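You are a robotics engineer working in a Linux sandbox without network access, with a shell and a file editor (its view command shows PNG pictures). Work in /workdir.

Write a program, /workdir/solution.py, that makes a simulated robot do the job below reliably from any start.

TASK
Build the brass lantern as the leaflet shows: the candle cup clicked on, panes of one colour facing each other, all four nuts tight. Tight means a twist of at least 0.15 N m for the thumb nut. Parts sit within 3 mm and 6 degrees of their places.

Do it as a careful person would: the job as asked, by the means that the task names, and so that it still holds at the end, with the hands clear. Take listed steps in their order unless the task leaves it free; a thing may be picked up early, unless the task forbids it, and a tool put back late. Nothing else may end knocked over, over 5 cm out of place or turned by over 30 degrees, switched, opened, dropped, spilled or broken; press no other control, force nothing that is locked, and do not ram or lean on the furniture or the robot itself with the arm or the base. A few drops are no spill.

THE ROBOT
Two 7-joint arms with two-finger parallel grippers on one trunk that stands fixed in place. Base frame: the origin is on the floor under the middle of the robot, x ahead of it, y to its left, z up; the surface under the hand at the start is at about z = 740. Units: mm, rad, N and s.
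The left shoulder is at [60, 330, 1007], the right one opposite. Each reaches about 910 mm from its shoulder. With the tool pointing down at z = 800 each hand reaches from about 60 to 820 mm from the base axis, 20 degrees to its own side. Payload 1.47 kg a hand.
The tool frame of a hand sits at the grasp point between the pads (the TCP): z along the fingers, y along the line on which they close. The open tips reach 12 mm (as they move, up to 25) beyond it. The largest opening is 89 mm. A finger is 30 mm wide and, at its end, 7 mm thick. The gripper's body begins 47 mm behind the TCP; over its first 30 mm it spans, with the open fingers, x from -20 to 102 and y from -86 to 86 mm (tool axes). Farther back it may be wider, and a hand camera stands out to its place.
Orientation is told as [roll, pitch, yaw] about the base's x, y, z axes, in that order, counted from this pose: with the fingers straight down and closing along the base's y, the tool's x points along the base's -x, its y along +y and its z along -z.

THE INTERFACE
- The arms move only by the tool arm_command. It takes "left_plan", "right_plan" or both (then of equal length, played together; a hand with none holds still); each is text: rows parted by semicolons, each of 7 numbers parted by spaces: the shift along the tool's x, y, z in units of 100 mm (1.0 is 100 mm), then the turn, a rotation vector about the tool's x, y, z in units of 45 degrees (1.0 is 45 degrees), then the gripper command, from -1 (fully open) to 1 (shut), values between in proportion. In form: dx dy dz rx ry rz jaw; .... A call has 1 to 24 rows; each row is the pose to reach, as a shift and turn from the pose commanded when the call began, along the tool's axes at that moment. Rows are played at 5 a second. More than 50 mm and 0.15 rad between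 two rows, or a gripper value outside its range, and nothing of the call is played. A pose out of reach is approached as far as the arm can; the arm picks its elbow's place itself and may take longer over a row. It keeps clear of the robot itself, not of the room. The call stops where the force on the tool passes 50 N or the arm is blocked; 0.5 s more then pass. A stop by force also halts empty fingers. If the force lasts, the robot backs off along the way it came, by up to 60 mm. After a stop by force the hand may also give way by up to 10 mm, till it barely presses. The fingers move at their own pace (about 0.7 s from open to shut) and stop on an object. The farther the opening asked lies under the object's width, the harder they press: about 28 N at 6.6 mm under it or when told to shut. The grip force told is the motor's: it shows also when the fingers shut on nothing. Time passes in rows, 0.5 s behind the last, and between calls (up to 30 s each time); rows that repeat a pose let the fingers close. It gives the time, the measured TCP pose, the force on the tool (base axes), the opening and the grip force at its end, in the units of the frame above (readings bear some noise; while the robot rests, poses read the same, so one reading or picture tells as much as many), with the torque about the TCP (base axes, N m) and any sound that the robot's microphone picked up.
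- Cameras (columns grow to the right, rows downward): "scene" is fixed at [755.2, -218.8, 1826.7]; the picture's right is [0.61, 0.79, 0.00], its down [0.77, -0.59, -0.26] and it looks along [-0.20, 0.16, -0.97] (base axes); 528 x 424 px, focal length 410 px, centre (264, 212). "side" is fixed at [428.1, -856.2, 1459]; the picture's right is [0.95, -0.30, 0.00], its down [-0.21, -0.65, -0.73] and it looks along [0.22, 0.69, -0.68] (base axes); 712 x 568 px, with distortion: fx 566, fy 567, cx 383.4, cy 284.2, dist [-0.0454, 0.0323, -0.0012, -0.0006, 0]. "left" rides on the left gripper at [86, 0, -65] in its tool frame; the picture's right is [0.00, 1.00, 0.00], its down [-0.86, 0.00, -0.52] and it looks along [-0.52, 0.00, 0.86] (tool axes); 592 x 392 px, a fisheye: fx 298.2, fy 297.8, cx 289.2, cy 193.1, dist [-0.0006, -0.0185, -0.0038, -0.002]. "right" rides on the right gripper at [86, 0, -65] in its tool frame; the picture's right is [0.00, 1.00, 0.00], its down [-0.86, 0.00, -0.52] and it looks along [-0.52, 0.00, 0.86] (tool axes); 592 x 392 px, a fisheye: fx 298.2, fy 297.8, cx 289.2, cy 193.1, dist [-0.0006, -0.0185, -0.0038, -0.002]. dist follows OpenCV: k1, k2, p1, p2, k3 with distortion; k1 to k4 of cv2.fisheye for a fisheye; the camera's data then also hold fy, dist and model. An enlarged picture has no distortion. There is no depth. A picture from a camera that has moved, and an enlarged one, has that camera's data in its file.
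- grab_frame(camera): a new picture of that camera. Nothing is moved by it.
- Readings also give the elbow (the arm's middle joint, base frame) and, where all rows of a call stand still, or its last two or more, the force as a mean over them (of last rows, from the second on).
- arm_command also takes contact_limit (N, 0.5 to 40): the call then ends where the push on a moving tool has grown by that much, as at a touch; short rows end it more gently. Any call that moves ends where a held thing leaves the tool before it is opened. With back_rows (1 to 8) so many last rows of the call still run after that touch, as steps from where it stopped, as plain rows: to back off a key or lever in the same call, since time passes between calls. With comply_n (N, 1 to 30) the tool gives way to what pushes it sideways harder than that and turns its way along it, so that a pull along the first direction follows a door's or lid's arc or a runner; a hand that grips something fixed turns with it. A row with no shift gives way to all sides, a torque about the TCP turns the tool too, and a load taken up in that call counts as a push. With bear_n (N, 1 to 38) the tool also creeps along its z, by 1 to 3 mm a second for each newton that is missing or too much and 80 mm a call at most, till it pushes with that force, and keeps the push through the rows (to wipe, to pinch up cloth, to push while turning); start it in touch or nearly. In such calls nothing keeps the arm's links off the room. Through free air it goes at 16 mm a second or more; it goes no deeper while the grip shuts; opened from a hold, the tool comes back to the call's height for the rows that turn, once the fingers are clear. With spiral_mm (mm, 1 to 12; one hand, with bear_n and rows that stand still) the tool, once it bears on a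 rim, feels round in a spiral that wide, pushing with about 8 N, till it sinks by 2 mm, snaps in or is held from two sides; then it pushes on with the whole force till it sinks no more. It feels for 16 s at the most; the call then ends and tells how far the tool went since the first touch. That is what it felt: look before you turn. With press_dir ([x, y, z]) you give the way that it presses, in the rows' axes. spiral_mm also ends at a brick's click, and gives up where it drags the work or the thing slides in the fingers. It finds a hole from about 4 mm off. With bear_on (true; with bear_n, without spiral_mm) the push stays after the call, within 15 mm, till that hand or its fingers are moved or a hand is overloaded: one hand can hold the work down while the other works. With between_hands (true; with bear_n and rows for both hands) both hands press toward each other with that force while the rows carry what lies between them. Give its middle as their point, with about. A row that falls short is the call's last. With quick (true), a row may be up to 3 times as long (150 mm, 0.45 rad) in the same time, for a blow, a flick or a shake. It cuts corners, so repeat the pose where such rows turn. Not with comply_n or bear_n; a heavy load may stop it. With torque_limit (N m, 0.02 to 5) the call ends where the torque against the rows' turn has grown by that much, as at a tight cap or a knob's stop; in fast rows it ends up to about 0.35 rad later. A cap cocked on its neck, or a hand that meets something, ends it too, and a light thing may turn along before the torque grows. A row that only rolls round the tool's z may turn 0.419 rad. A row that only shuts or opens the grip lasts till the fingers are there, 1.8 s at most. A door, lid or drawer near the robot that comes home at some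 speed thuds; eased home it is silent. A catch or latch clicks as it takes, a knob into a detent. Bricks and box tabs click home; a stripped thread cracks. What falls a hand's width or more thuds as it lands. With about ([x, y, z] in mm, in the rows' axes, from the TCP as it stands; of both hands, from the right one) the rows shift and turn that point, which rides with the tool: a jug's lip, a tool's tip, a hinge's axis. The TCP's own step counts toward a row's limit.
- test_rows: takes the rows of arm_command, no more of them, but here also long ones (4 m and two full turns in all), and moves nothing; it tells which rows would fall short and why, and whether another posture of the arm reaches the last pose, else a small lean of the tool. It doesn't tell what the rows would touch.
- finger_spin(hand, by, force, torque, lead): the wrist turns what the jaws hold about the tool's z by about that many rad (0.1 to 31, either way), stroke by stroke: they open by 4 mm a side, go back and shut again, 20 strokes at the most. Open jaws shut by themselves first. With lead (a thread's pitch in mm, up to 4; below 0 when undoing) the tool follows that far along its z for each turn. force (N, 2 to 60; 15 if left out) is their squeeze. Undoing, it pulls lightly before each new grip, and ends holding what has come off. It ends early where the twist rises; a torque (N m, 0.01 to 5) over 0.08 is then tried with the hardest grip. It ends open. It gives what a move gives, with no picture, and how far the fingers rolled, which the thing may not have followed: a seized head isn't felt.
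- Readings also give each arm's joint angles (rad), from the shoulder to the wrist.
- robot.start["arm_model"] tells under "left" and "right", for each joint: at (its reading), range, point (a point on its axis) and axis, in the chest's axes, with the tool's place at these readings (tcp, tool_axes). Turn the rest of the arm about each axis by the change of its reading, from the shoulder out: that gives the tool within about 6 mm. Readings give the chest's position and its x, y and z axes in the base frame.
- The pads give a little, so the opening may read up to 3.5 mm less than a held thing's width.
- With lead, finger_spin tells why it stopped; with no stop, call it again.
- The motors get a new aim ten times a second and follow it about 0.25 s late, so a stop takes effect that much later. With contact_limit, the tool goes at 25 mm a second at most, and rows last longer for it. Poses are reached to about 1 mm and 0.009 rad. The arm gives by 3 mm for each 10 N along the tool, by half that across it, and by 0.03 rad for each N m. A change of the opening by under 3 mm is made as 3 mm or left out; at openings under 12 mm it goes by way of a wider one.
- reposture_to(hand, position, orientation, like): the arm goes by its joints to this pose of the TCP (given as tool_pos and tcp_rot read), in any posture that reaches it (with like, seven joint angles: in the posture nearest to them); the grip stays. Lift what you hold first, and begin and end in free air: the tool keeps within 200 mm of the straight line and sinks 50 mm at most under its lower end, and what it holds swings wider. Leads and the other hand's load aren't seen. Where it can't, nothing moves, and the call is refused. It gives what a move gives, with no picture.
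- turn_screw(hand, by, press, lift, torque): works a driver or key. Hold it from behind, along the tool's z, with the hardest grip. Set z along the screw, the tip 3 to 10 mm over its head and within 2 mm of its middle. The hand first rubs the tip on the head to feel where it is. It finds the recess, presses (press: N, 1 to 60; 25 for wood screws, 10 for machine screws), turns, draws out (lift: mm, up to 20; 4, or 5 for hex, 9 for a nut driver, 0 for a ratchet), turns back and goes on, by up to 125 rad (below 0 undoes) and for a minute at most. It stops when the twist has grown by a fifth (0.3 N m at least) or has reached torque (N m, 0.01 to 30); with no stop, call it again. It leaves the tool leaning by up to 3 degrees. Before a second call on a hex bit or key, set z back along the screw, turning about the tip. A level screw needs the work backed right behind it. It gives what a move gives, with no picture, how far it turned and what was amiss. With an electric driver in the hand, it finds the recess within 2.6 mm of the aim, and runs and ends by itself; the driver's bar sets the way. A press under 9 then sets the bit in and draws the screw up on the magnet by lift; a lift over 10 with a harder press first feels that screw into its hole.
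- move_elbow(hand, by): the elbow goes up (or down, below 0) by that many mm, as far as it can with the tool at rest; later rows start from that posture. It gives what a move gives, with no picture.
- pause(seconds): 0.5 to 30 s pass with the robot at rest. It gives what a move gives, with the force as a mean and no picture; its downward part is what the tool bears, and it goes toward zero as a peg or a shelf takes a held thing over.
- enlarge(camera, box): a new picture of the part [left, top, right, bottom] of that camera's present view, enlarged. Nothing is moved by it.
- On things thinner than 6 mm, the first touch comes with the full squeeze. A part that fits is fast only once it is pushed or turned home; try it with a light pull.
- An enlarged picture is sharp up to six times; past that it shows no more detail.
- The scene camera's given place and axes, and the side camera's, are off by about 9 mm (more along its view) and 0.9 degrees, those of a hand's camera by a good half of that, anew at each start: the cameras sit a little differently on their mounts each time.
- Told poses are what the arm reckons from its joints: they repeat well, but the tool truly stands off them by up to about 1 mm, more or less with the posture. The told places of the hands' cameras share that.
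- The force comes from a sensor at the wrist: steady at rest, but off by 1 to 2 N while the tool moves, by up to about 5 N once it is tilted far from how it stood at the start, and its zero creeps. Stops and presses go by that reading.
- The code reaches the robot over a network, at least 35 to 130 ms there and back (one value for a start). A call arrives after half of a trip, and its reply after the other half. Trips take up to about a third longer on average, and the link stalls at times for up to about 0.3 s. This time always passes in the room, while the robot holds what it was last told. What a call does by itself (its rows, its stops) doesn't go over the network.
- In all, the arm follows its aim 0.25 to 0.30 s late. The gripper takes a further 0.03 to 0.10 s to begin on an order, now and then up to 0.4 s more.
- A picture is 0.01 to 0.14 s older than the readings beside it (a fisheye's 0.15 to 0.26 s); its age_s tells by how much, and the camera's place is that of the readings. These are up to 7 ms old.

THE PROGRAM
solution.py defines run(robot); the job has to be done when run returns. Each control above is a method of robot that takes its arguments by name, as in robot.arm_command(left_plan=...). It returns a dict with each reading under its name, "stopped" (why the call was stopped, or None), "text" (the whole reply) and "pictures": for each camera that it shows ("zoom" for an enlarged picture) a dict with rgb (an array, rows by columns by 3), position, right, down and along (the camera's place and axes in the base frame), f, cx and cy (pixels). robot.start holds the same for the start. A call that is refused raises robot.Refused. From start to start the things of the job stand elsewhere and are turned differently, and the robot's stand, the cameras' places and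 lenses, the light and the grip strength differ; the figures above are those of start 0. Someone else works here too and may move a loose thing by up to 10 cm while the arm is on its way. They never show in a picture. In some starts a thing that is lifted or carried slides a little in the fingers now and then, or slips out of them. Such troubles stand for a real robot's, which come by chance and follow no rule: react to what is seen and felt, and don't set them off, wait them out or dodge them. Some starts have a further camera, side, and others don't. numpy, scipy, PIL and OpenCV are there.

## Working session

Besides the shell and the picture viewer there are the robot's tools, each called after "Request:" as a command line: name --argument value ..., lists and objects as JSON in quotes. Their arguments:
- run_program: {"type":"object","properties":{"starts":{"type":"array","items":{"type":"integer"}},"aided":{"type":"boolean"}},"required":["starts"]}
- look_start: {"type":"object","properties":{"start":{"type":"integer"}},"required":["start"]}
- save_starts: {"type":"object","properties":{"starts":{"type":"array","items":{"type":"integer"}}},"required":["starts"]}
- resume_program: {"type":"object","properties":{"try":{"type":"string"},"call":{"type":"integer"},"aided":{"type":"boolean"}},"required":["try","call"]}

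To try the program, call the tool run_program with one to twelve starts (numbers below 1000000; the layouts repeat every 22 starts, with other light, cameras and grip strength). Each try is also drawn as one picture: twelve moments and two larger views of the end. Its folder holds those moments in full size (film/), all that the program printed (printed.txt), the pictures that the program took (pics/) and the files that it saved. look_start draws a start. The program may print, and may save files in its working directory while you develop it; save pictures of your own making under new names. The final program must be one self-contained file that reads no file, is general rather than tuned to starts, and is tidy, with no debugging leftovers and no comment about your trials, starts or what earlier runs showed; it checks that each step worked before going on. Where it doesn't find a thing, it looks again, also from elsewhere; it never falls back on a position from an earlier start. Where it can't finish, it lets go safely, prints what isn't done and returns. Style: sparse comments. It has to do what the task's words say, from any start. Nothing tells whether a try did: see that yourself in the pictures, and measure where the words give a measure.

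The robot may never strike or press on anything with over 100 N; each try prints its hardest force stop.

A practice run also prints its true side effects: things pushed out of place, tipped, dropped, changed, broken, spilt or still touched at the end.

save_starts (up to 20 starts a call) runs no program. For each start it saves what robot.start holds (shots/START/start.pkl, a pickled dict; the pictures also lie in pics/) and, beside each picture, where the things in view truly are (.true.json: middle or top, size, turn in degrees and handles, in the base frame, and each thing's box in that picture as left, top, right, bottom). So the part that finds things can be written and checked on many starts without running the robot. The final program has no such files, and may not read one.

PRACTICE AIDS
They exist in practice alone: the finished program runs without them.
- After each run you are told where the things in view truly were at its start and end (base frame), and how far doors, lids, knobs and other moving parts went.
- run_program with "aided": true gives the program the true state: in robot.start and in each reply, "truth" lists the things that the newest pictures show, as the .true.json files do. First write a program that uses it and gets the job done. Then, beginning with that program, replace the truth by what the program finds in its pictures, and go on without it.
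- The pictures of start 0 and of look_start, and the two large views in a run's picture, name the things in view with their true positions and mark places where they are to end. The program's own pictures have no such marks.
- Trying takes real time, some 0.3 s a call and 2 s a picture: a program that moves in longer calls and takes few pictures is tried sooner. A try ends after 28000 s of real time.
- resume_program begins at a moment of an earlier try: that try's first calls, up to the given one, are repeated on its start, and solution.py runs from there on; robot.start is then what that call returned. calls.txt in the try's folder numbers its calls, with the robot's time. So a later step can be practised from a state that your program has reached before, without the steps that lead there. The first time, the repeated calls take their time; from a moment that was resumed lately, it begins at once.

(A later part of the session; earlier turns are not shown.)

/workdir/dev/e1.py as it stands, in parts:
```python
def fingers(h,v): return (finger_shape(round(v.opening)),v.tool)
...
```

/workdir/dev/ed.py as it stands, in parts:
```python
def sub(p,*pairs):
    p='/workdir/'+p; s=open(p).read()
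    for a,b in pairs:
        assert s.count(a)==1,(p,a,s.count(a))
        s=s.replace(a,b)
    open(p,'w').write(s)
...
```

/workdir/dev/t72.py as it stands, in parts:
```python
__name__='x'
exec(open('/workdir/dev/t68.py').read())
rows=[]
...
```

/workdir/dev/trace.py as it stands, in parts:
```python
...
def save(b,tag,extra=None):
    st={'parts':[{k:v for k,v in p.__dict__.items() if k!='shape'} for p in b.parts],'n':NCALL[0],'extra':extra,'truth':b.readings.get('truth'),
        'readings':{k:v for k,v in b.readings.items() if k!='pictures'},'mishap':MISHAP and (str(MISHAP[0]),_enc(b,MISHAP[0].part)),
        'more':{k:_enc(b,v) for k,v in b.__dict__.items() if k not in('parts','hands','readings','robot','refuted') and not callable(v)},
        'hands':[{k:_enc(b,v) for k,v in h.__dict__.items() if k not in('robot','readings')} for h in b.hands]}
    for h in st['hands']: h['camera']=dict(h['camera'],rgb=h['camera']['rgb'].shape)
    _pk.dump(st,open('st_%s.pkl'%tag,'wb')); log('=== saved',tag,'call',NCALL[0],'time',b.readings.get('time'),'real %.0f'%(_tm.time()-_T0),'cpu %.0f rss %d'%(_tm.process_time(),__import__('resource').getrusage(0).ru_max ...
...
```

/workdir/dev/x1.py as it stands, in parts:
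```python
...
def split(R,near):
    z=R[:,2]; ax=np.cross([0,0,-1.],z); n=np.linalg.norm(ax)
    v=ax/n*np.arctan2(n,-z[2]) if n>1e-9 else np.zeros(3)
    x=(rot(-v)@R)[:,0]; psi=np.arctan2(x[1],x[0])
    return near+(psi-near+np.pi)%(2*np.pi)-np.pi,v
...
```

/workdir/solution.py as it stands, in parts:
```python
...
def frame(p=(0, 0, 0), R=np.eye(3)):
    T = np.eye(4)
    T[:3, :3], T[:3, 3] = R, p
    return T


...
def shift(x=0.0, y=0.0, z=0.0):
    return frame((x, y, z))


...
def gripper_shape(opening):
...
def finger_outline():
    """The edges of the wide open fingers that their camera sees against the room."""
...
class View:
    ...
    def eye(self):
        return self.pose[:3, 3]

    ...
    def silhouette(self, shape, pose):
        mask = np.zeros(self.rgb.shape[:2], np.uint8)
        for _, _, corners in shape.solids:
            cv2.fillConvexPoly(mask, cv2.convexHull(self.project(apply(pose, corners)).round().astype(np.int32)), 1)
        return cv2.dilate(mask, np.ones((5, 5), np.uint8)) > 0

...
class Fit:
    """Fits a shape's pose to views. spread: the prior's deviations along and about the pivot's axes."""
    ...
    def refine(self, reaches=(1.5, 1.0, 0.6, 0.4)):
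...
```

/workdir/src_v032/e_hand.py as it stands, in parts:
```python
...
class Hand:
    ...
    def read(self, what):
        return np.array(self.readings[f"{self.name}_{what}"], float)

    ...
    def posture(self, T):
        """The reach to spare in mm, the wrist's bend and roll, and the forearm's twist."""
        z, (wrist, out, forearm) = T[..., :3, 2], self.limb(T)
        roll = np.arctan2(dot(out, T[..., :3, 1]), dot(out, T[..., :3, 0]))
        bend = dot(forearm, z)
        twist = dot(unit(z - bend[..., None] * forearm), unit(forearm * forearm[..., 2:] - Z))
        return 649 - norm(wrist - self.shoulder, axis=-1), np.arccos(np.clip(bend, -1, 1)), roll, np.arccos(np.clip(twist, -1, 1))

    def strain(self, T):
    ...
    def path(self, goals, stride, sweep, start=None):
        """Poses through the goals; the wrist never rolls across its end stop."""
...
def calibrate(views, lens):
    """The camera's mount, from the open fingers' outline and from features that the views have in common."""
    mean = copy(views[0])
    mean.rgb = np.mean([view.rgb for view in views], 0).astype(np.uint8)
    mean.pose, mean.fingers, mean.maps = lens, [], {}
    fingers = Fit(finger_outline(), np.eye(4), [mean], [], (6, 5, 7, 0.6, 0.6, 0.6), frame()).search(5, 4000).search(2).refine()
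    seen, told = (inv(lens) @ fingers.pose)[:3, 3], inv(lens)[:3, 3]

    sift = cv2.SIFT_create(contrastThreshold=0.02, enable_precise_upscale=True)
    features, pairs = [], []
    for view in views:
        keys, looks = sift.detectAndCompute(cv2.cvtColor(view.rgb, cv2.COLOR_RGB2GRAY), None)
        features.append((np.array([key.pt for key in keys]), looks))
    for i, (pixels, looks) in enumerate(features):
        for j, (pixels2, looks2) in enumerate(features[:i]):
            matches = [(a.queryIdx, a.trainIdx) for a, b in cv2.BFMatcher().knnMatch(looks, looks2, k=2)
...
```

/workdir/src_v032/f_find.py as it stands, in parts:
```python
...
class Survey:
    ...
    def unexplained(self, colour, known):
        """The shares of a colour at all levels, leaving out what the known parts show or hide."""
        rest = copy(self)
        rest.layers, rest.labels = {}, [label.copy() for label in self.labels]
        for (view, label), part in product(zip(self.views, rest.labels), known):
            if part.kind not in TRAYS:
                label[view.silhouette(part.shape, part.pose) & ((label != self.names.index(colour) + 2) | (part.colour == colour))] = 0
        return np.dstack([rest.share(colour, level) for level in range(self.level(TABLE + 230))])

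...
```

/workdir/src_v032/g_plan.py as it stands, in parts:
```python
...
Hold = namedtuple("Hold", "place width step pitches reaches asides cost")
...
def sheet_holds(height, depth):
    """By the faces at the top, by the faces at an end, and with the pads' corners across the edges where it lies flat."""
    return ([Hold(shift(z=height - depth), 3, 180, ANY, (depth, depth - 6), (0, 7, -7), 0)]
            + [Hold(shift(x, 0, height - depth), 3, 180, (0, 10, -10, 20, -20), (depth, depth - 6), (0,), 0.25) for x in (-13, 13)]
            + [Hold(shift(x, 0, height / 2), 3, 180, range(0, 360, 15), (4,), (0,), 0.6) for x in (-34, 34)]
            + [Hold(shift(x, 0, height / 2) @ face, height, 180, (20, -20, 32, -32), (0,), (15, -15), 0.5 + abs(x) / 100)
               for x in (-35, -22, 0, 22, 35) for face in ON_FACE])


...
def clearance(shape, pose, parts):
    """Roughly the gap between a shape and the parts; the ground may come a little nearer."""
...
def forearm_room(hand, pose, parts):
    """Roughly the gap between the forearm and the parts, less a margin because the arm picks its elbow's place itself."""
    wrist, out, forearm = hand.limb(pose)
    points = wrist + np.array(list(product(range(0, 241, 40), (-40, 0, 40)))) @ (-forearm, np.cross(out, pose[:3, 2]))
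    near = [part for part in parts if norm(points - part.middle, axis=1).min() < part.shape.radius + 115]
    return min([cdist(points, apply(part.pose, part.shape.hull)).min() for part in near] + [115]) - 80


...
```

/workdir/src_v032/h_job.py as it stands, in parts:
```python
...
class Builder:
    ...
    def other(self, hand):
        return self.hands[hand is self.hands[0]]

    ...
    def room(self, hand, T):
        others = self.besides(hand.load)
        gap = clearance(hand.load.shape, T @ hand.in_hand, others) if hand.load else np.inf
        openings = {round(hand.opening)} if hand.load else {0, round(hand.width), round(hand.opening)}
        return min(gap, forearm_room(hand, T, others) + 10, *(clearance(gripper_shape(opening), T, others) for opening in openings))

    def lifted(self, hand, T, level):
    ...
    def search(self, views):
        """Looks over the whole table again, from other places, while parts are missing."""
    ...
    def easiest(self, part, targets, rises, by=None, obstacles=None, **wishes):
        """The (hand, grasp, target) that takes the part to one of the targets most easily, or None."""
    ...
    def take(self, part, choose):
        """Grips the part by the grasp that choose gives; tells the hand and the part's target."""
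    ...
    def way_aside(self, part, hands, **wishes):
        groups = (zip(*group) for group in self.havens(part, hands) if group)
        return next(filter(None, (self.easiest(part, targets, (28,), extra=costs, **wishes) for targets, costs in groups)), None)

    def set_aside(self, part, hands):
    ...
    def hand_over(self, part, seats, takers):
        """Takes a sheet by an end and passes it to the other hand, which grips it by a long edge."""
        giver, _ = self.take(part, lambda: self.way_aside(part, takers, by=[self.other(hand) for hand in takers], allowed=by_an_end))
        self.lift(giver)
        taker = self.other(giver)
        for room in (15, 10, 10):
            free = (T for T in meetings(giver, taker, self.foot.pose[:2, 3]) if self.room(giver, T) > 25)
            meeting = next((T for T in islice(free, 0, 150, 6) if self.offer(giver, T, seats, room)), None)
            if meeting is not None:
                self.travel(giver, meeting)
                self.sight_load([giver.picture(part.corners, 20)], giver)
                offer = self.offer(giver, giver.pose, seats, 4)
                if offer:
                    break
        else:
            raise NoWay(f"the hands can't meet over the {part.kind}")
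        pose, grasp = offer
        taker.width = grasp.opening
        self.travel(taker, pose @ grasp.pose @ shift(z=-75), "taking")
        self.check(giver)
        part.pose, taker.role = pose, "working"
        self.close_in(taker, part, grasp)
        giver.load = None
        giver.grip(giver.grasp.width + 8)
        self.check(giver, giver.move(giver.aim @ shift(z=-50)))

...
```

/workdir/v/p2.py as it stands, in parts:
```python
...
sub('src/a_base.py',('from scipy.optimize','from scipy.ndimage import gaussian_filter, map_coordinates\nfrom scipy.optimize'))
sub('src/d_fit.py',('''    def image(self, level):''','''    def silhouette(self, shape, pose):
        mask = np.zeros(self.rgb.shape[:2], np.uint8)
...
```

```bash
cd /workdir; cat > /tmp/tidy.py <<'E'
import sys; sys.path.insert(0,'/workdir/dev')
from ed import sub
sub('/workdir/src/e_hand.py',
("""        return 649 - norm(wrist - self.shoulder, axis=-1), np.arccos(np.clip(bend, -1, 1)), roll, np.arccos(np.clip(twist, -1, 1))
""","""        spare = 649 - norm(wrist - self.shoulder, axis=-1)
        return spare, np.arccos(np.clip(bend, -1, 1)), roll, np.arccos(np.clip(twist, -1, 1))
"""),
("""    fingers = Fit(finger_outline(), np.eye(4), [mean], [], (6, 5, 7, 0.6, 0.6, 0.6), frame()).search(5, 4000).search(2).refine()
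""","""    fingers = Fit(finger_outline(), np.eye(4), [mean], [], (6, 5, 7, 0.6, 0.6, 0.6), frame())
    fingers.search(5, 4000).search(2).refine()
"""))
sub('/workdir/src/f_find.py',
("""                label[view.silhouette(part.shape, part.pose) & ((label != self.names.index(colour) + 2) | (part.colour == colour))] = 0
""","""                explained = (label != self.names.index(colour) + 2) | (part.colour == colour)
                label[view.silhouette(part.shape, part.pose) & explained] = 0
"""))
sub('/workdir/src/g_plan.py',
("""            + [Hold(shift(x, 0, height - depth), 3, 180, (0, 10, -10, 20, -20), (depth, depth - 6), (0,), 0.25) for x in (-13, 13)]
""","""            + [Hold(shift(x, 0, height - depth), 3, 180, (0, 10, -10, 20, -20), (depth, depth - 6), (0,), 0.25)
               for x in (-13, 13)]
"""))
sub('/workdir/src/h_job.py',
("""        return min(gap, forearm_room(hand, T, others) + 10, *(clearance(gripper_shape(opening), T, others) for opening in openings))
""","""        gap = min(gap, forearm_room(hand, T, others) + 10)
        return min(gap, *(clearance(gripper_shape(opening), T, others) for opening in openings))
"""),
("""        giver, _ = self.take(part, lambda: self.way_aside(part, takers, by=[self.other(hand) for hand in takers], allowed=by_an_end))
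""","""        givers = [self.other(hand) for hand in takers]
        giver, _ = self.take(part, lambda: self.way_aside(part, takers, by=givers, allowed=by_an_end))
"""),
("""        return next(filter(None, (self.easiest(part, targets, (28,), extra=costs, **wishes) for targets, costs in groups)), None)
""","""        ways = (self.easiest(part, targets, (28,), extra=costs, **wishes) for targets, costs in groups)
        return next(filter(None, ways), None)
"""))
E
python3 /tmp/tidy.py; diff -r src src_v032 | grep -c '^[<>]'; dev/build.sh; python3 - <<'E'
import ast,re,collections
s=open('/workdir/solution.py').read()
t=ast.parse(s)
words=collections.Counter(re.findall(r'[A-Za-z_]\w*',s))
for n in ast.walk(t):
    if isinstance(n,(ast.FunctionDef,ast.ClassDef)) and words[n.name]<2: print('unused def',n.name)
    if isinstance(n,ast.alias) and words[(n.asname or n.name).split('.')[0]]<2: print('unused import',n.name)
    if isinstance(n,ast.Name) and isinstance(n.ctx,ast.Store) and words[n.id]<2: print('unused name',n.id)
    if isinstance(n,ast.Attribute) and isinstance(n.ctx,ast.Store) and words[n.attr]<2: print('unused attr',n.attr)
    if isinstance(n,ast.FunctionDef):
        loads={x.id for x in ast.walk(n) if isinstance(x,ast.Name) and isinstance(x.ctx,ast.Load)}
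        for x in ast.walk(n):
            if isinstance(x,ast.Name) and isinstance(x.ctx,ast.Store) and x.id not in loads and x.id!='_': print('unused local',n.name,x.id)
        for a in n.args.args:
            if a.arg not in loads and a.arg!='self': print('unused arg',n.name,a.arg)
E
grep -n "#" solution.py; grep -n "doubt\b" solution.py
```

```text
0
2350 solution.py
unused def run
24:# ---------------------------------------------------------------- geometry
84:# ---------------------------------------------------------------- shapes
306:# ---------------------------------------------------------------- pictures
522:# ---------------------------------------------------------------- hands
769:# ---------------------------------------------------------------- finding things
771:# How each kind can rest: (tilt, the turn about the vertical after which it looks the same), in degrees.
1119:# ---------------------------------------------------------------- planning
1121:# A way to grip a part: the place between the fingers, with z towards the wrist and y the closing direction; the
1122:# width there; the turns about z and y; how far the fingertips reach past the place, and stand aside of it; a cost.
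1366:# ---------------------------------------------------------------- the job
1368:# The height over the table of each part's underside where it meets the lantern, and where it ends.
1382:# Outward from the shoulder and across that; the arm creeps outward as it sinks and presses.
1385:# A nut is tight at 0.15 N m. Twice that is asked for, and less only if the pads slip before they get there.
1387:# With a safe grip on a panel the hand would meet the candle. So it slides this far alone, or its pane pushes it home.
1443:    # ------------------------------------------------------------ moving about
1535:    # ------------------------------------------------------------ looking
1829:    # ------------------------------------------------------------ picking and placing
2027:    # ------------------------------------------------------------ building
2092:            # The roof hides the lantern from its own hand, so it is the roof that ties the views together.
515:            self.doubt = np.sqrt(np.diag(inv(normal))) * self.spread
540:    """Something that a new look and another try may put right; part is a thing whose place is in doubt."""Traceback (most recent call last):
  File "/tmp/tidy.py", line 3, in <module>
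    sub('/workdir/src/e_hand.py',
    ~~~^^^^^^^^^^^^^^^^^^^^^^^^^^
    ("""        return 649 - norm(wrist - self.shoulder, axis=-1), np.arccos(np.clip(bend, -1, 1)), roll, np.arccos(np.clip(twist, -1, 1))
    ^^^^^^^^^^^^^^^^^^^^^^^^^^^^^^^^^^^^^^^^^^^^^^^^^^^^^^^^^^^^^^^^^^^^^^^^^^^^^^^^^^^^^^^^^^^^^^^^^^^^^^^^^^^^^^^^^^^^^^^^^^^^^^^^^^^^^^
    ...<5 lines>...
        fingers.search(5, 4000).search(2).refine()
        ^^^^^^^^^^^^^^^^^^^^^^^^^^^^^^^^^^^^^^^^^^
    """))
    ^^^^^
  File "/workdir/dev/ed.py", line 2, in sub
    p='/workdir/'+p; s=open(p).read()
                       ~~~~^^^
FileNotFoundError: [Errno 2] No such file or directory: '/workdir//workdir/src/e_hand.py'
```

```bash
cd /workdir; sed -i "s#sub('/workdir/#sub('#" /tmp/tidy.py; cat >> /tmp/tidy.py <<'E'
sub('src/d_fit.py',("""            self.doubt = np.sqrt(np.diag(inv(normal))) * self.spread
""",""))
E
python3 /tmp/tidy.py; diff -r src src_v032; grep -n "doubt" dev/dbg.py dev/trace.py; dev/build.sh; cp -r src src_v033; md5sum solution.py; python3 -c "import solution; print(len(solution.STEPS))"
```

```text
diff -r src/d_fit.py src_v032/d_fit.py
209a210
>             self.doubt = np.sqrt(np.diag(inv(normal))) * self.spread
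diff -r src/e_hand.py src_v032/e_hand.py
96,97c96
<         spare = 649 - norm(wrist - self.shoulder, axis=-1)
<         return spare, np.arccos(np.clip(bend, -1, 1)), roll, np.arccos(np.clip(twist, -1, 1))
---
>         return 649 - norm(wrist - self.shoulder, axis=-1), np.arccos(np.clip(bend, -1, 1)), roll, np.arccos(np.clip(twist, -1, 1))
209,210c208
<     fingers = Fit(finger_outline(), np.eye(4), [mean], [], (6, 5, 7, 0.6, 0.6, 0.6), frame())
<     fingers.search(5, 4000).search(2).refine()
---
>     fingers = Fit(finger_outline(), np.eye(4), [mean], [], (6, 5, 7, 0.6, 0.6, 0.6), frame()).search(5, 4000).search(2).refine()
diff -r src/f_find.py src_v032/f_find.py
224,225c224
<                 explained = (label != self.names.index(colour) + 2) | (part.colour == colour)
<                 label[view.silhouette(part.shape, part.pose) & explained] = 0
---
>                 label[view.silhouette(part.shape, part.pose) & ((label != self.names.index(colour) + 2) | (part.colour == colour))] = 0
diff -r src/g_plan.py src_v032/g_plan.py
15,16c15
<             + [Hold(shift(x, 0, height - depth), 3, 180, (0, 10, -10, 20, -20), (depth, depth - 6), (0,), 0.25)
<                for x in (-13, 13)]
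---
>             + [Hold(shift(x, 0, height - depth), 3, 180, (0, 10, -10, 20, -20), (depth, depth - 6), (0,), 0.25) for x in (-13, 13)]
diff -r src/h_job.py src_v032/h_job.py
84,85c84
<         gap = min(gap, forearm_room(hand, T, others) + 10)
<         return min(gap, *(clearance(gripper_shape(opening), T, others) for opening in openings))
---
>         return min(gap, forearm_room(hand, T, others) + 10, *(clearance(gripper_shape(opening), T, others) for opening in openings))
605,606c604
<         ways = (self.easiest(part, targets, (28,), extra=costs, **wishes) for targets, costs in groups)
<         return next(filter(None, ways), None)
---
>         return next(filter(None, (self.easiest(part, targets, (28,), extra=costs, **wishes) for targets, costs in groups)), None)
837,838c835
<         givers = [self.other(hand) for hand in takers]
<         giver, _ = self.take(part, lambda: self.way_aside(part, takers, by=givers, allowed=by_an_end))
---
>         giver, _ = self.take(part, lambda: self.way_aside(part, takers, by=[self.other(hand) for hand in takers], allowed=by_an_end))
dev/trace.py:49:    f=max(LASTFIT[-2:],key=lambda f:f.score+0.05*(f is LASTFIT[-2])); log('  load score',[round(float(f.score),2) for f in LASTFIT[-2:]],'step',r1(f.step[:3],2),r1(f.step[3:]/DEG,2),'doubt',r1(f.doubt[:3],2),r1(f.doubt[3:]/DEG,2))
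dev/trace.py:75:    f=LASTFIT[-1]; log('  rack score %.2f'%f.score,'step',r1(f.step[:3]),r1(f.step[3:]/DEG,2),'doubt',r1(f.doubt[:3],2))
2356 solution.py
a0adf3ee3eff094454398ee06af8e4a7  solution.py
19
```

```bash
cd /workdir; sed -i "s/,'doubt',r1(f.doubt\[:3\],2),r1(f.doubt\[3:\]\/DEG,2))/)/; s/,'doubt',r1(f.doubt\[:3\],2))/)/" dev/trace.py; grep -c doubt dev/trace.py; md5sum solution.py; tail -12 solution.py
```

```text
0
a0adf3ee3eff094454398ee06af8e4a7  solution.py
    return abs(poses[:, 0] @ (0, 0, 20, 1)) > 18


def run(robot):
    builder = Builder(robot)
    for stage in (builder.build, lambda: builder.persist(builder.put_down), lambda: builder.persist(builder.stand_clear)):
        try:
            stage()
        except Exception as trouble:
            print(f"Gave up: {trouble}.")
    left = [step.kind for step in builder.undone]
    print(f"Not fitted: {', '.join(left)}." if left else "The lantern is built.")
```

Request:
run_program --starts '[20,21,138,139,140,141,142,143]' --aided false

```text
start 20: the program ran to its end; ended at 2191 s after 685 calls; force stops 0; side effects: none; picture: runs/033_start20/film.png
truly, at the start (base frame, mm): lantern foot middle [713.0, 94.0, 816.0], turned -107.0 degrees; short candle middle [581.0, -153.0, 779.0], turned -116.0 degrees; corner post middle [720.0, -143.0, 804.0], turned -90.0 degrees; pierced panel middle [536.0, 312.0, 767.0], turned -91.0 degrees; orange pane middle [537.0, 432.0, 785.0], turned -91.0 degrees; corner post middle [720.0, -77.0, 804.0], turned -90.0 degrees; pierced panel middle [602.0, 311.0, 767.0], turned -91.0 degrees; blue pane middle [606.0, 430.0, 785.0], turned -91.0 degrees; corner post middle [650.0, -77.0, 804.0], turned -90.0 degrees; pierced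 panel middle [668.0, 309.0, 767.0], turned -91.0 degrees; orange pane middle [669.0, 429.0, 785.0], turned -91.0 degrees; corner post middle [650.0, -143.0, 804.0], turned -90.0 degrees; pierced panel middle [734.0, 308.0, 767.0], turned -91.0 degrees; blue pane middle [735.0, 428.0, 785.0], turned -91.0 degrees; domed roof middle [685.0, -285.0, 786.0], turned -90.0 degrees; candle cup middle [533.0, -85.0, 762.0], turned 48.0 degrees
truly, at the end (base frame, mm): lantern foot middle [563.0, 75.0, 816.0], turned -109.0 degrees; short candle middle [564.0, 75.0, 806.0], turned -76.0 degrees; corner post middle [500.0, 44.0, 819.0], turned -21.0 degrees; pierced panel middle [516.0, 92.0, 782.0], turned -109.0 degrees; orange pane middle [547.0, 28.0, 836.0], turned 161.0 degrees; corner post middle [594.0, 11.0, 819.0], turned -22.0 degrees; pierced panel middle [547.0, 28.0, 782.0], turned -19.0 degrees; blue pane middle [517.0, 92.0, 836.0], turned 71.0 degrees; corner post middle [627.0, 106.0, 819.0], turned -109.0 degrees; pierced panel middle [610.0, 59.0, 782.0], turned -108.0 degrees; orange pane middle [580.0, 122.0, 836.0], turned 161.0 degrees; corner post middle [532.0, 139.0, 819.0], turned -19.0 degrees; pierced panel middle [579.0, 123.0, 782.0], turned -19.0 degrees; blue pane middle [611.0, 59.0, 836.0], turned 71.0 degrees; domed roof middle [564.0, 75.0, 911.0], turned -19.0 degrees; candle cup middle [563.0, 75.0, 778.0], turned 3.0 degrees
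The lantern is built.

start 21: the program ran to its end; ended at 2163 s after 663 calls; force stops 0; side effects: none; picture: runs/033_start21/film.png
truly, at the start (base frame, mm): lantern foot middle [679.0, 3.0, 816.0], turned 147.0 degrees; short candle middle [608.0, -214.0, 779.0], turned -102.0 degrees; corner post middle [734.0, -228.0, 804.0], turned -89.0 degrees; pierced panel middle [549.0, 184.0, 767.0], turned -82.0 degrees; orange pane middle [531.0, 302.0, 785.0], turned -82.0 degrees; corner post middle [733.0, -162.0, 804.0], turned -89.0 degrees; pierced panel middle [614.0, 193.0, 767.0], turned -82.0 degrees; blue pane middle [600.0, 312.0, 785.0], turned -82.0 degrees; corner post middle [663.0, -162.0, 804.0], turned -89.0 degrees; pierced panel middle [680.0, 202.0, 767.0], turned -82.0 degrees; orange pane middle [662.0, 320.0, 785.0], turned -82.0 degrees; corner post middle [664.0, -228.0, 804.0], turned -89.0 degrees; pierced panel middle [745.0, 211.0, 767.0], turned -82.0 degrees; blue pane middle [727.0, 329.0, 785.0], turned -82.0 degrees; domed roof middle [722.0, -463.0, 785.0], turned -70.0 degrees; candle cup middle [573.0, -166.0, 762.0], turned -89.0 degrees
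truly, at the end (base frame, mm): lantern foot middle [570.0, 0.0, 816.0], turned 145.0 degrees; short candle middle [570.0, -1.0, 806.0], turned -77.0 degrees; corner post middle [500.0, -13.0, 819.0], turned -35.0 degrees; pierced panel middle [528.0, 28.0, 782.0], turned -125.0 degrees; orange pane middle [541.0, -42.0, 836.0], turned -34.0 degrees; corner post middle [582.0, -70.0, 819.0], turned -37.0 degrees; pierced panel middle [541.0, -41.0, 782.0], turned -34.0 degrees; blue pane middle [528.0, 28.0, 836.0], turned 55.0 degrees; corner post middle [639.0, 12.0, 819.0], turned -34.0 degrees; pierced panel middle [610.0, -29.0, 782.0], turned 56.0 degrees; orange pane middle [598.0, 41.0, 836.0], turned -35.0 degrees; corner post middle [557.0, 69.0, 819.0], turned -35.0 degrees; pierced panel middle [598.0, 40.0, 782.0], turned -35.0 degrees; blue pane middle [611.0, -29.0, 836.0], turned 56.0 degrees; domed roof middle [570.0, -1.0, 911.0], turned -34.0 degrees; candle cup middle [570.0, 0.0, 778.0], turned -79.0 degrees
The lantern is built.

start 138: the program ran to its end; ended at 2071 s after 610 calls; force stops 0; side effects: none; picture: runs/033_start138/film.png
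truly, at the start (base frame, mm): lantern foot middle [666.0, 116.0, 816.0], turned -161.0 degrees; short candle middle [601.0, -139.0, 779.0], turned 112.0 degrees; corner post middle [712.0, -139.0, 804.0], turned -87.0 degrees; pierced panel middle [537.0, 301.0, 767.0], turned -93.0 degrees; orange pane middle [542.0, 421.0, 785.0], turned -93.0 degrees; corner post middle [708.0, -73.0, 804.0], turned -87.0 degrees; pierced panel middle [603.0, 298.0, 767.0], turned -93.0 degrees; blue pane middle [611.0, 418.0, 785.0], turned -93.0 degrees; corner post middle [638.0, -77.0, 804.0], turned -87.0 degrees; pierced panel middle [669.0, 295.0, 767.0], turned -93.0 degrees; orange pane middle [673.0, 414.0, 785.0], turned -93.0 degrees; corner post middle [642.0, -143.0, 804.0], turned -87.0 degrees; pierced panel middle [735.0, 291.0, 767.0], turned -93.0 degrees; blue pane middle [739.0, 411.0, 785.0], turned -93.0 degrees; domed roof middle [700.0, -350.0, 786.0], turned 170.0 degrees; candle cup middle [573.0, -67.0, 762.0], turned 157.0 degrees
truly, at the end (base frame, mm): lantern foot middle [576.0, 59.0, 816.0], turned 175.0 degrees; short candle middle [575.0, 59.0, 806.0], turned 107.0 degrees; corner post middle [530.0, 113.0, 819.0], turned -6.0 degrees; pierced panel middle [581.0, 109.0, 782.0], turned -5.0 degrees; orange pane middle [526.0, 64.0, 836.0], turned 85.0 degrees; corner post middle [522.0, 14.0, 819.0], turned -98.0 degrees; pierced panel middle [526.0, 64.0, 782.0], turned -95.0 degrees; blue pane middle [580.0, 109.0, 836.0], turned 175.0 degrees; corner post middle [621.0, 5.0, 819.0], turned -95.0 degrees; pierced panel middle [571.0, 9.0, 782.0], turned -5.0 degrees; orange pane middle [626.0, 55.0, 836.0], turned 85.0 degrees;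 corner post middle [630.0, 104.0, 819.0], turned -95.0 degrees; pierced panel middle [625.0, 54.0, 782.0], turned -95.0 degrees; blue pane middle [572.0, 9.0, 836.0], turned 175.0 degrees; domed roof middle [576.0, 59.0, 911.0], turned 175.0 degrees; candle cup middle [576.0, 59.0, 778.0], turned 137.0 degrees
The lantern is built.

start 139: the program ran to its end; ended at 1834 s after 580 calls; force stops 0; side effects: none; picture: runs/033_start139/film.png
truly, at the start (base frame, mm): lantern foot middle [732.0, -29.0, 816.0], turned -10.0 degrees; short candle middle [590.0, -169.0, 779.0], turned 54.0 degrees; corner post middle [706.0, -237.0, 804.0], turned -87.0 degrees; pierced panel middle [543.0, 214.0, 767.0], turned -95.0 degrees; orange pane middle [551.0, 334.0, 785.0], turned -95.0 degrees; corner post middle [702.0, -172.0, 804.0], turned -87.0 degrees; pierced panel middle [609.0, 209.0, 767.0], turned -95.0 degrees; blue pane middle [620.0, 328.0, 785.0], turned -95.0 degrees; corner post middle [633.0, -176.0, 804.0], turned -87.0 degrees; pierced panel middle [674.0, 203.0, 767.0], turned -95.0 degrees; orange pane middle [682.0, 323.0, 785.0], turned -95.0 degrees; corner post middle [636.0, -242.0, 804.0], turned -87.0 degrees; pierced panel middle [740.0, 198.0, 767.0], turned -95.0 degrees; blue pane middle [748.0, 318.0, 785.0], turned -95.0 degrees; domed roof middle [680.0, -381.0, 786.0], turned -87.0 degrees; candle cup middle [527.0, -200.0, 762.0], turned -84.0 degrees
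truly, at the end (base frame, mm): lantern foot middle [568.0, -4.0, 816.0], turned -46.0 degrees; short candle middle [568.0, -4.0, 806.0], turned 68.0 degrees; corner post middle [497.0, -3.0, 819.0], turned -46.0 degrees; pierced panel middle [533.0, 32.0, 782.0], turned 45.0 degrees; orange pane middle [532.0, -39.0, 836.0], turned 135.0 degrees; corner post middle [567.0, -75.0, 819.0], turned -47.0 degrees; pierced panel middle [532.0, -39.0, 782.0], turned -45.0 degrees; blue pane middle [533.0, 31.0, 836.0], turned -135.0 degrees; corner post middle [639.0, -5.0, 819.0], turned -46.0 degrees; pierced panel middle [603.0, -40.0, 782.0], turned 45.0 degrees; orange pane middle [603.0, 31.0, 836.0], turned 135.0 degrees; corner post middle [569.0, 67.0, 819.0], turned -47.0 degrees; pierced panel middle [604.0, 30.0, 782.0], turned 134.0 degrees; blue pane middle [603.0, -40.0, 836.0], turned -135.0 degrees; domed roof middle [568.0, -4.0, 911.0], turned -45.0 degrees; candle cup middle [568.0, -4.0, 778.0], turned -99.0 degrees
The lantern is built.

start 140: the program ran to its end; ended at 1828 s after 537 calls; force stops 0; side effects: none; picture: runs/033_start140/film.png
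truly, at the start (base frame, mm): lantern foot middle [702.0, 4.0, 816.0], turned 145.0 degrees; short candle middle [604.0, -188.0, 779.0], turned -75.0 degrees; corner post middle [720.0, -243.0, 804.0], turned -90.0 degrees; pierced panel middle [555.0, 209.0, 767.0], turned -96.0 degrees; orange pane middle [565.0, 329.0, 785.0], turned -96.0 degrees; corner post middle [720.0, -177.0, 804.0], turned -90.0 degrees; pierced panel middle [621.0, 203.0, 767.0], turned -96.0 degrees; blue pane middle [634.0, 322.0, 785.0], turned -96.0 degrees; corner post middle [650.0, -177.0, 804.0], turned -90.0 degrees; pierced panel middle [687.0, 196.0, 767.0], turned -96.0 degrees; orange pane middle [697.0, 316.0, 785.0], turned -96.0 degrees; corner post middle [650.0, -243.0, 804.0], turned -90.0 degrees; pierced panel middle [753.0, 190.0, 767.0], turned -96.0 degrees; blue pane middle [762.0, 310.0, 785.0], turned -96.0 degrees; domed roof middle [669.0, -390.0, 786.0], turned -176.0 degrees; candle cup middle [553.0, -204.0, 762.0], turned -92.0 degrees
truly, at the end (base frame, mm): lantern foot middle [570.0, 2.0, 816.0], turned 143.0 degrees; short candle middle [570.0, 1.0, 806.0], turned -37.0 degrees; corner post middle [499.0, -9.0, 819.0], turned -37.0 degrees; pierced panel middle [529.0, 32.0, 782.0], turned 54.0 degrees; orange pane middle [540.0, -38.0, 836.0], turned 144.0 degrees; corner post middle [580.0, -68.0, 819.0], turned -38.0 degrees; pierced panel middle [539.0, -38.0, 782.0], turned -37.0 degrees; blue pane middle [530.0, 32.0, 836.0], turned -127.0 degrees; corner post middle [639.0, 12.0, 819.0], turned -36.0 degrees; pierced panel middle [610.0, -28.0, 782.0], turned 54.0 degrees; orange pane middle [599.0, 42.0, 836.0], turned 143.0 degrees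; corner post middle [559.0, 72.0, 819.0], turned -37.0 degrees; pierced panel middle [599.0, 42.0, 782.0], turned 143.0 degrees; blue pane middle [610.0, -28.0, 836.0], turned -126.0 degrees; domed roof middle [569.0, 2.0, 911.0], turned -127.0 degrees; candle cup middle [570.0, 2.0, 778.0], turned -98.0 degrees
The lantern is built.

start 141: the program ran to its end; ended at 1884 s after 549 calls; force stops 0; side effects: none; picture: runs/033_start141/film.png
truly, at the start (base frame, mm): lantern foot middle [736.0, -9.0, 816.0], turned 173.0 degrees; short candle middle [603.0, -170.0, 779.0], turned -79.0 degrees; corner post middle [720.0, -243.0, 804.0], turned -90.0 degrees; pierced panel middle [549.0, 172.0, 767.0], turned -87.0 degrees; orange pane middle [541.0, 292.0, 785.0], turned -87.0 degrees; corner post middle [720.0, -177.0, 804.0], turned -90.0 degrees; pierced panel middle [615.0, 176.0, 767.0], turned -87.0 degrees; blue pane middle [610.0, 296.0, 785.0], turned -87.0 degrees; corner post middle [650.0, -177.0, 804.0], turned -90.0 degrees; pierced panel middle [681.0, 179.0, 767.0], turned -87.0 degrees; orange pane middle [672.0, 299.0, 785.0], turned -87.0 degrees; corner post middle [650.0, -243.0, 804.0], turned -90.0 degrees; pierced panel middle [747.0, 183.0, 767.0], turned -87.0 degrees; blue pane middle [738.0, 303.0, 785.0], turned -87.0 degrees; domed roof middle [707.0, -417.0, 786.0], turned -150.0 degrees; candle cup middle [523.0, -244.0, 762.0], turned 119.0 degrees
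truly, at the end (base frame, mm): lantern foot middle [571.0, -12.0, 816.0], turned 148.0 degrees; short candle middle [570.0, -12.0, 806.0], turned -52.0 degrees; corner post middle [502.0, -28.0, 819.0], turned -32.0 degrees; pierced panel middle [528.0, 15.0, 782.0], turned -122.0 degrees; orange pane middle [543.0, -55.0, 836.0], turned -32.0 degrees; corner post middle [587.0, -81.0, 819.0], turned -31.0 degrees; pierced panel middle [544.0, -54.0, 782.0], turned -32.0 degrees; blue pane middle [528.0, 14.0, 836.0], turned -122.0 degrees; corner post middle [639.0, 4.0, 819.0], turned -34.0 degrees; pierced panel middle [612.0, -39.0, 782.0], turned 58.0 degrees; orange pane middle [597.0, 31.0, 836.0], turned -32.0 degrees; corner post middle [555.0, 57.0, 819.0], turned -32.0 degrees; pierced panel middle [597.0, 30.0, 782.0], turned -32.0 degrees; blue pane middle [613.0, -38.0, 836.0], turned -122.0 degrees; domed roof middle [570.0, -11.0, 911.0], turned -122.0 degrees; candle cup middle [571.0, -12.0, 778.0], turned 147.0 degrees
The lantern is built.

start 142: the program ran to its end; ended at 1860 s after 525 calls; force stops 0; side effects: none; picture: runs/033_start142/film.png
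truly, at the start (base frame, mm): lantern foot middle [712.0, -20.0, 816.0], turned -74.0 degrees; short candle middle [609.0, -155.0, 779.0], turned -70.0 degrees; corner post middle [720.0, -243.0, 804.0], turned -90.0 degrees; pierced panel middle [542.0, 196.0, 767.0], turned -86.0 degrees; orange pane middle [531.0, 315.0, 785.0], turned -86.0 degrees; corner post middle [720.0, -177.0, 804.0], turned -90.0 degrees; pierced panel middle [608.0, 201.0, 767.0], turned -86.0 degrees; blue pane middle [600.0, 320.0, 785.0], turned -86.0 degrees; corner post middle [650.0, -177.0, 804.0], turned -90.0 degrees; pierced panel middle [674.0, 206.0, 767.0], turned -86.0 degrees; orange pane middle [663.0, 325.0, 785.0], turned -86.0 degrees; corner post middle [650.0, -243.0, 804.0], turned -90.0 degrees; pierced panel middle [739.0, 211.0, 767.0], turned -86.0 degrees; blue pane middle [728.0, 331.0, 785.0], turned -86.0 degrees; domed roof middle [645.0, -376.0, 786.0], turned -98.0 degrees; candle cup middle [560.0, -180.0, 762.0], turned -90.0 degrees
truly, at the end (base frame, mm): lantern foot middle [566.0, -10.0, 816.0], turned -70.0 degrees; short candle middle [566.0, -10.0, 806.0], turned -36.0 degrees; corner post middle [502.0, 20.0, 819.0], turned -72.0 degrees; pierced panel middle [549.0, 37.0, 782.0], turned -160.0 degrees; orange pane middle [519.0, -28.0, 836.0], turned -70.0 degrees; corner post middle [536.0, -74.0, 819.0], turned -70.0 degrees; pierced panel middle [518.0, -27.0, 782.0], turned -70.0 degrees; blue pane middle [549.0, 36.0, 836.0], turned 20.0 degrees; corner post middle [630.0, -40.0, 819.0], turned -70.0 degrees; pierced panel middle [582.0, -57.0, 782.0], turned 20.0 degrees; orange pane middle [613.0, 7.0, 836.0], turned -70.0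 degrees; corner post middle [596.0, 54.0, 819.0], turned -70.0 degrees; pierced panel middle [613.0, 7.0, 782.0], turned -70.0 degrees; blue pane middle [583.0, -57.0, 836.0], turned 20.0 degrees; domed roof middle [565.0, -10.0, 911.0], turned -70.0 degrees; candle cup middle [566.0, -10.0, 778.0], turned -85.0 degrees
The lantern is built.

start 143: the program ran to its end; ended at 1960 s after 571 calls; force stops 0; side effects: none; picture: runs/033_start143/film.png
truly, at the start (base frame, mm): lantern foot middle [710.0, -8.0, 816.0], turned 117.0 degrees; short candle middle [616.0, -246.0, 779.0], turned 140.0 degrees; corner post middle [724.0, -236.0, 804.0], turned -88.0 degrees; pierced panel middle [551.0, 192.0, 767.0], turned -92.0 degrees; orange pane middle [554.0, 312.0, 785.0], turned -92.0 degrees; corner post middle [721.0, -170.0, 804.0], turned -88.0 degrees; pierced panel middle [617.0, 190.0, 767.0], turned -92.0 degrees; blue pane middle [623.0, 309.0, 785.0], turned -92.0 degrees; corner post middle [651.0, -173.0, 804.0], turned -88.0 degrees; pierced panel middle [683.0, 187.0, 767.0], turned -92.0 degrees; orange pane middle [686.0, 307.0, 785.0], turned -92.0 degrees; corner post middle [654.0, -239.0, 804.0], turned -88.0 degrees; pierced panel middle [748.0, 184.0, 767.0], turned -92.0 degrees; blue pane middle [752.0, 304.0, 785.0], turned -92.0 degrees; domed roof middle [687.0, -435.0, 786.0], turned 0.0 degrees; candle cup middle [547.0, -199.0, 762.0], turned -79.0 degrees
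truly, at the end (base frame, mm): lantern foot middle [567.0, -9.0, 816.0], turned 119.0 degrees; short candle middle [566.0, -8.0, 806.0], turned 138.0 degrees; corner post middle [499.0, 11.0, 819.0], turned -62.0 degrees; pierced panel middle [542.0, 35.0, 782.0], turned -151.0 degrees; orange pane middle [522.0, -32.0, 836.0], turned -61.0 degrees; corner post middle [547.0, -77.0, 819.0], turned -63.0 degrees; pierced panel middle [522.0, -33.0, 782.0], turned 118.0 degrees; blue pane middle [543.0, 36.0, 836.0], turned -151.0 degrees; corner post middle [634.0, -29.0, 819.0], turned -61.0 degrees; pierced panel middle [590.0, -53.0, 782.0], turned 29.0 degrees; orange pane middle [610.0, 16.0, 836.0], turned 119.0 degrees; corner post middle [586.0, 59.0, 819.0], turned -61.0 degrees; pierced panel middle [610.0, 16.0, 782.0], turned 119.0 degrees; blue pane middle [590.0, -53.0, 836.0], turned -151.0 degrees; domed roof middle [566.0, -9.0, 911.0], turned 29.0 degrees; candle cup middle [567.0, -9.0, 778.0], turned -97.0 degrees
The lantern is built.
```

```bash
cd /workdir; ls runs/033_start20; ls runs/033_start20/film; ls runs/033_start20/pics | wc -l; ls runs/033_start20/pics | tail -8; head -5 runs/033_start20/calls.txt | cut -c1-400; grep -n "finger_spin" runs/033_start20/calls.txt | cut -c1-400; cut -d' ' -f1-6 runs/033_start20/calls.txt | awk '{$1="";$2=""; print}' | sed 's/[0-9.]\+/N/g' | cut -c1-40 | sort | uniq -c | sort -rn | head -20
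```

```text
calls.txt
film
film.png
pics
printed.txt
solution.py
00_0s.png
01_43s.png
02_133s.png
03_197s.png
04_284s.png
05_457s.png
06_640s.png
07_982s.png
08_1210s.png
09_1463s.png
10_1870s.png
11_2191s.png
408
727_zoom.json
727_zoom.png
728_zoom.json
728_zoom.png
741_zoom.json
741_zoom.png
743_zoom.json
743_zoom.png
1 4.0 s arm_command
2 8.0 s arm_command
3 11.4 s reposture_to
4 16.4 s arm_command
5 16.4 s grab_frame
484:484 1088.2 s finger_spin
485:485 1147.7 s finger_spin
486:486 1198.9 s finger_spin
569:569 1462.5 s finger_spin
570:570 1524.4 s finger_spin
572:572 1565.2 s finger_spin
620:620 1715.0 s finger_spin
621:621 1775.5 s finger_spin
622:622 1821.0 s finger_spin
674:674 1959.0 s finger_spin
675:675 2019.3 s finger_spin
677:677 2104.0 s finger_spin
678:678 2174.2 s finger_spin
    469   s arm_command
    172   s enlarge
     28   s grab_frame
     13   s finger_spin
      3   s reposture_to
```

View /workdir/runs/033_start20/film.png

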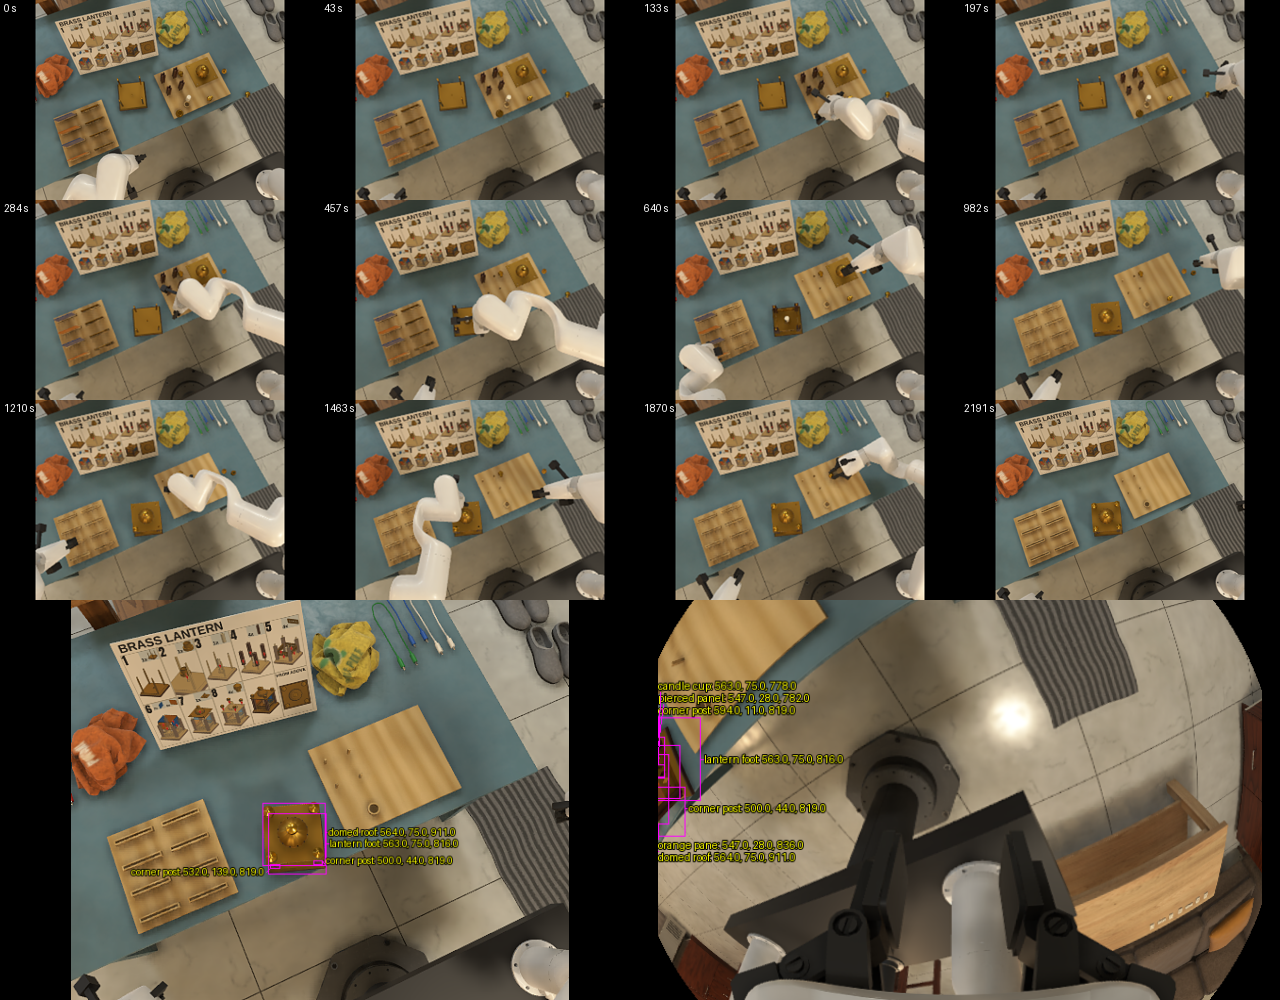

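```bash
cd /workdir; cat > dev/t80.py <<'E'
import sys,glob,re,os
from PIL import Image, ImageDraw
runs=sys.argv[2:]
W,H=480,420
sheet=Image.new('RGB',(W*4,H*((len(runs)+3)//4)))
for k,r in enumerate(runs):
    calls=[l.split() for l in open(f'runs/{r}/calls.txt')]
    groups=[];last=-9
    for i,c in enumerate(calls):
        if c[3]=='finger_spin':
            if i-last>3: groups.append([])
            groups[-1].append(round(float(c[1])-float(calls[i-1][1]))); last=i
    print(r,len(calls),'spin seconds per nut',groups)
    p=sorted(glob.glob(f'runs/{r}/pics/*_zoom.png'),key=lambda s:int(os.path.basename(s).split('_')[0]))[-1]
    im=Image.open(p).convert('RGB'); s=min(W/im.width,H/im.height); im=im.resize((int(im.width*s),int(im.height*s)),Image.LANCZOS)
    ImageDraw.Draw(im).text((4,4),r,fill=(255,255,0))
    sheet.paste(im,(W*(k%4),H*(k//4)))
sheet.save(sys.argv[1])
E
python3 dev/t80.py v/end033.png $(ls runs | grep ^033_)
```

```text
033_start138 610 spin seconds per nut [[52, 60, 70, 76], [61, 61, 73], [52, 60, 36, 39, 23], [61, 62, 38]]
033_start139 580 spin seconds per nut [[62, 62, 35], [62, 62, 44], [61, 64, 45], [61, 62, 45]]
033_start140 537 spin seconds per nut [[60, 61, 40, 66], [12], [60, 61, 68], [60, 61, 80], [61, 62, 38]]
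033_start141 549 spin seconds per nut [[51, 68, 62, 67, 12], [60, 60, 39], [60, 60, 76, 80, 22], [51, 59, 48]]
033_start142 525 spin seconds per nut [[60, 59, 40, 67], [60, 60, 81], [60, 61, 59, 84], [60, 61, 59]]
033_start143 571 spin seconds per nut [[60, 60, 62, 59, 24], [60, 60, 38], [60, 61, 38], [60, 60, 76, 51]]
033_start20 685 spin seconds per nut [[51, 60, 51], [60, 62, 40], [59, 60, 46], [53, 60, 84, 70]]
033_start21 663 spin seconds per nut [[61, 62, 39], [61, 61, 38], [61, 61, 41], [60, 61, 48]]
```

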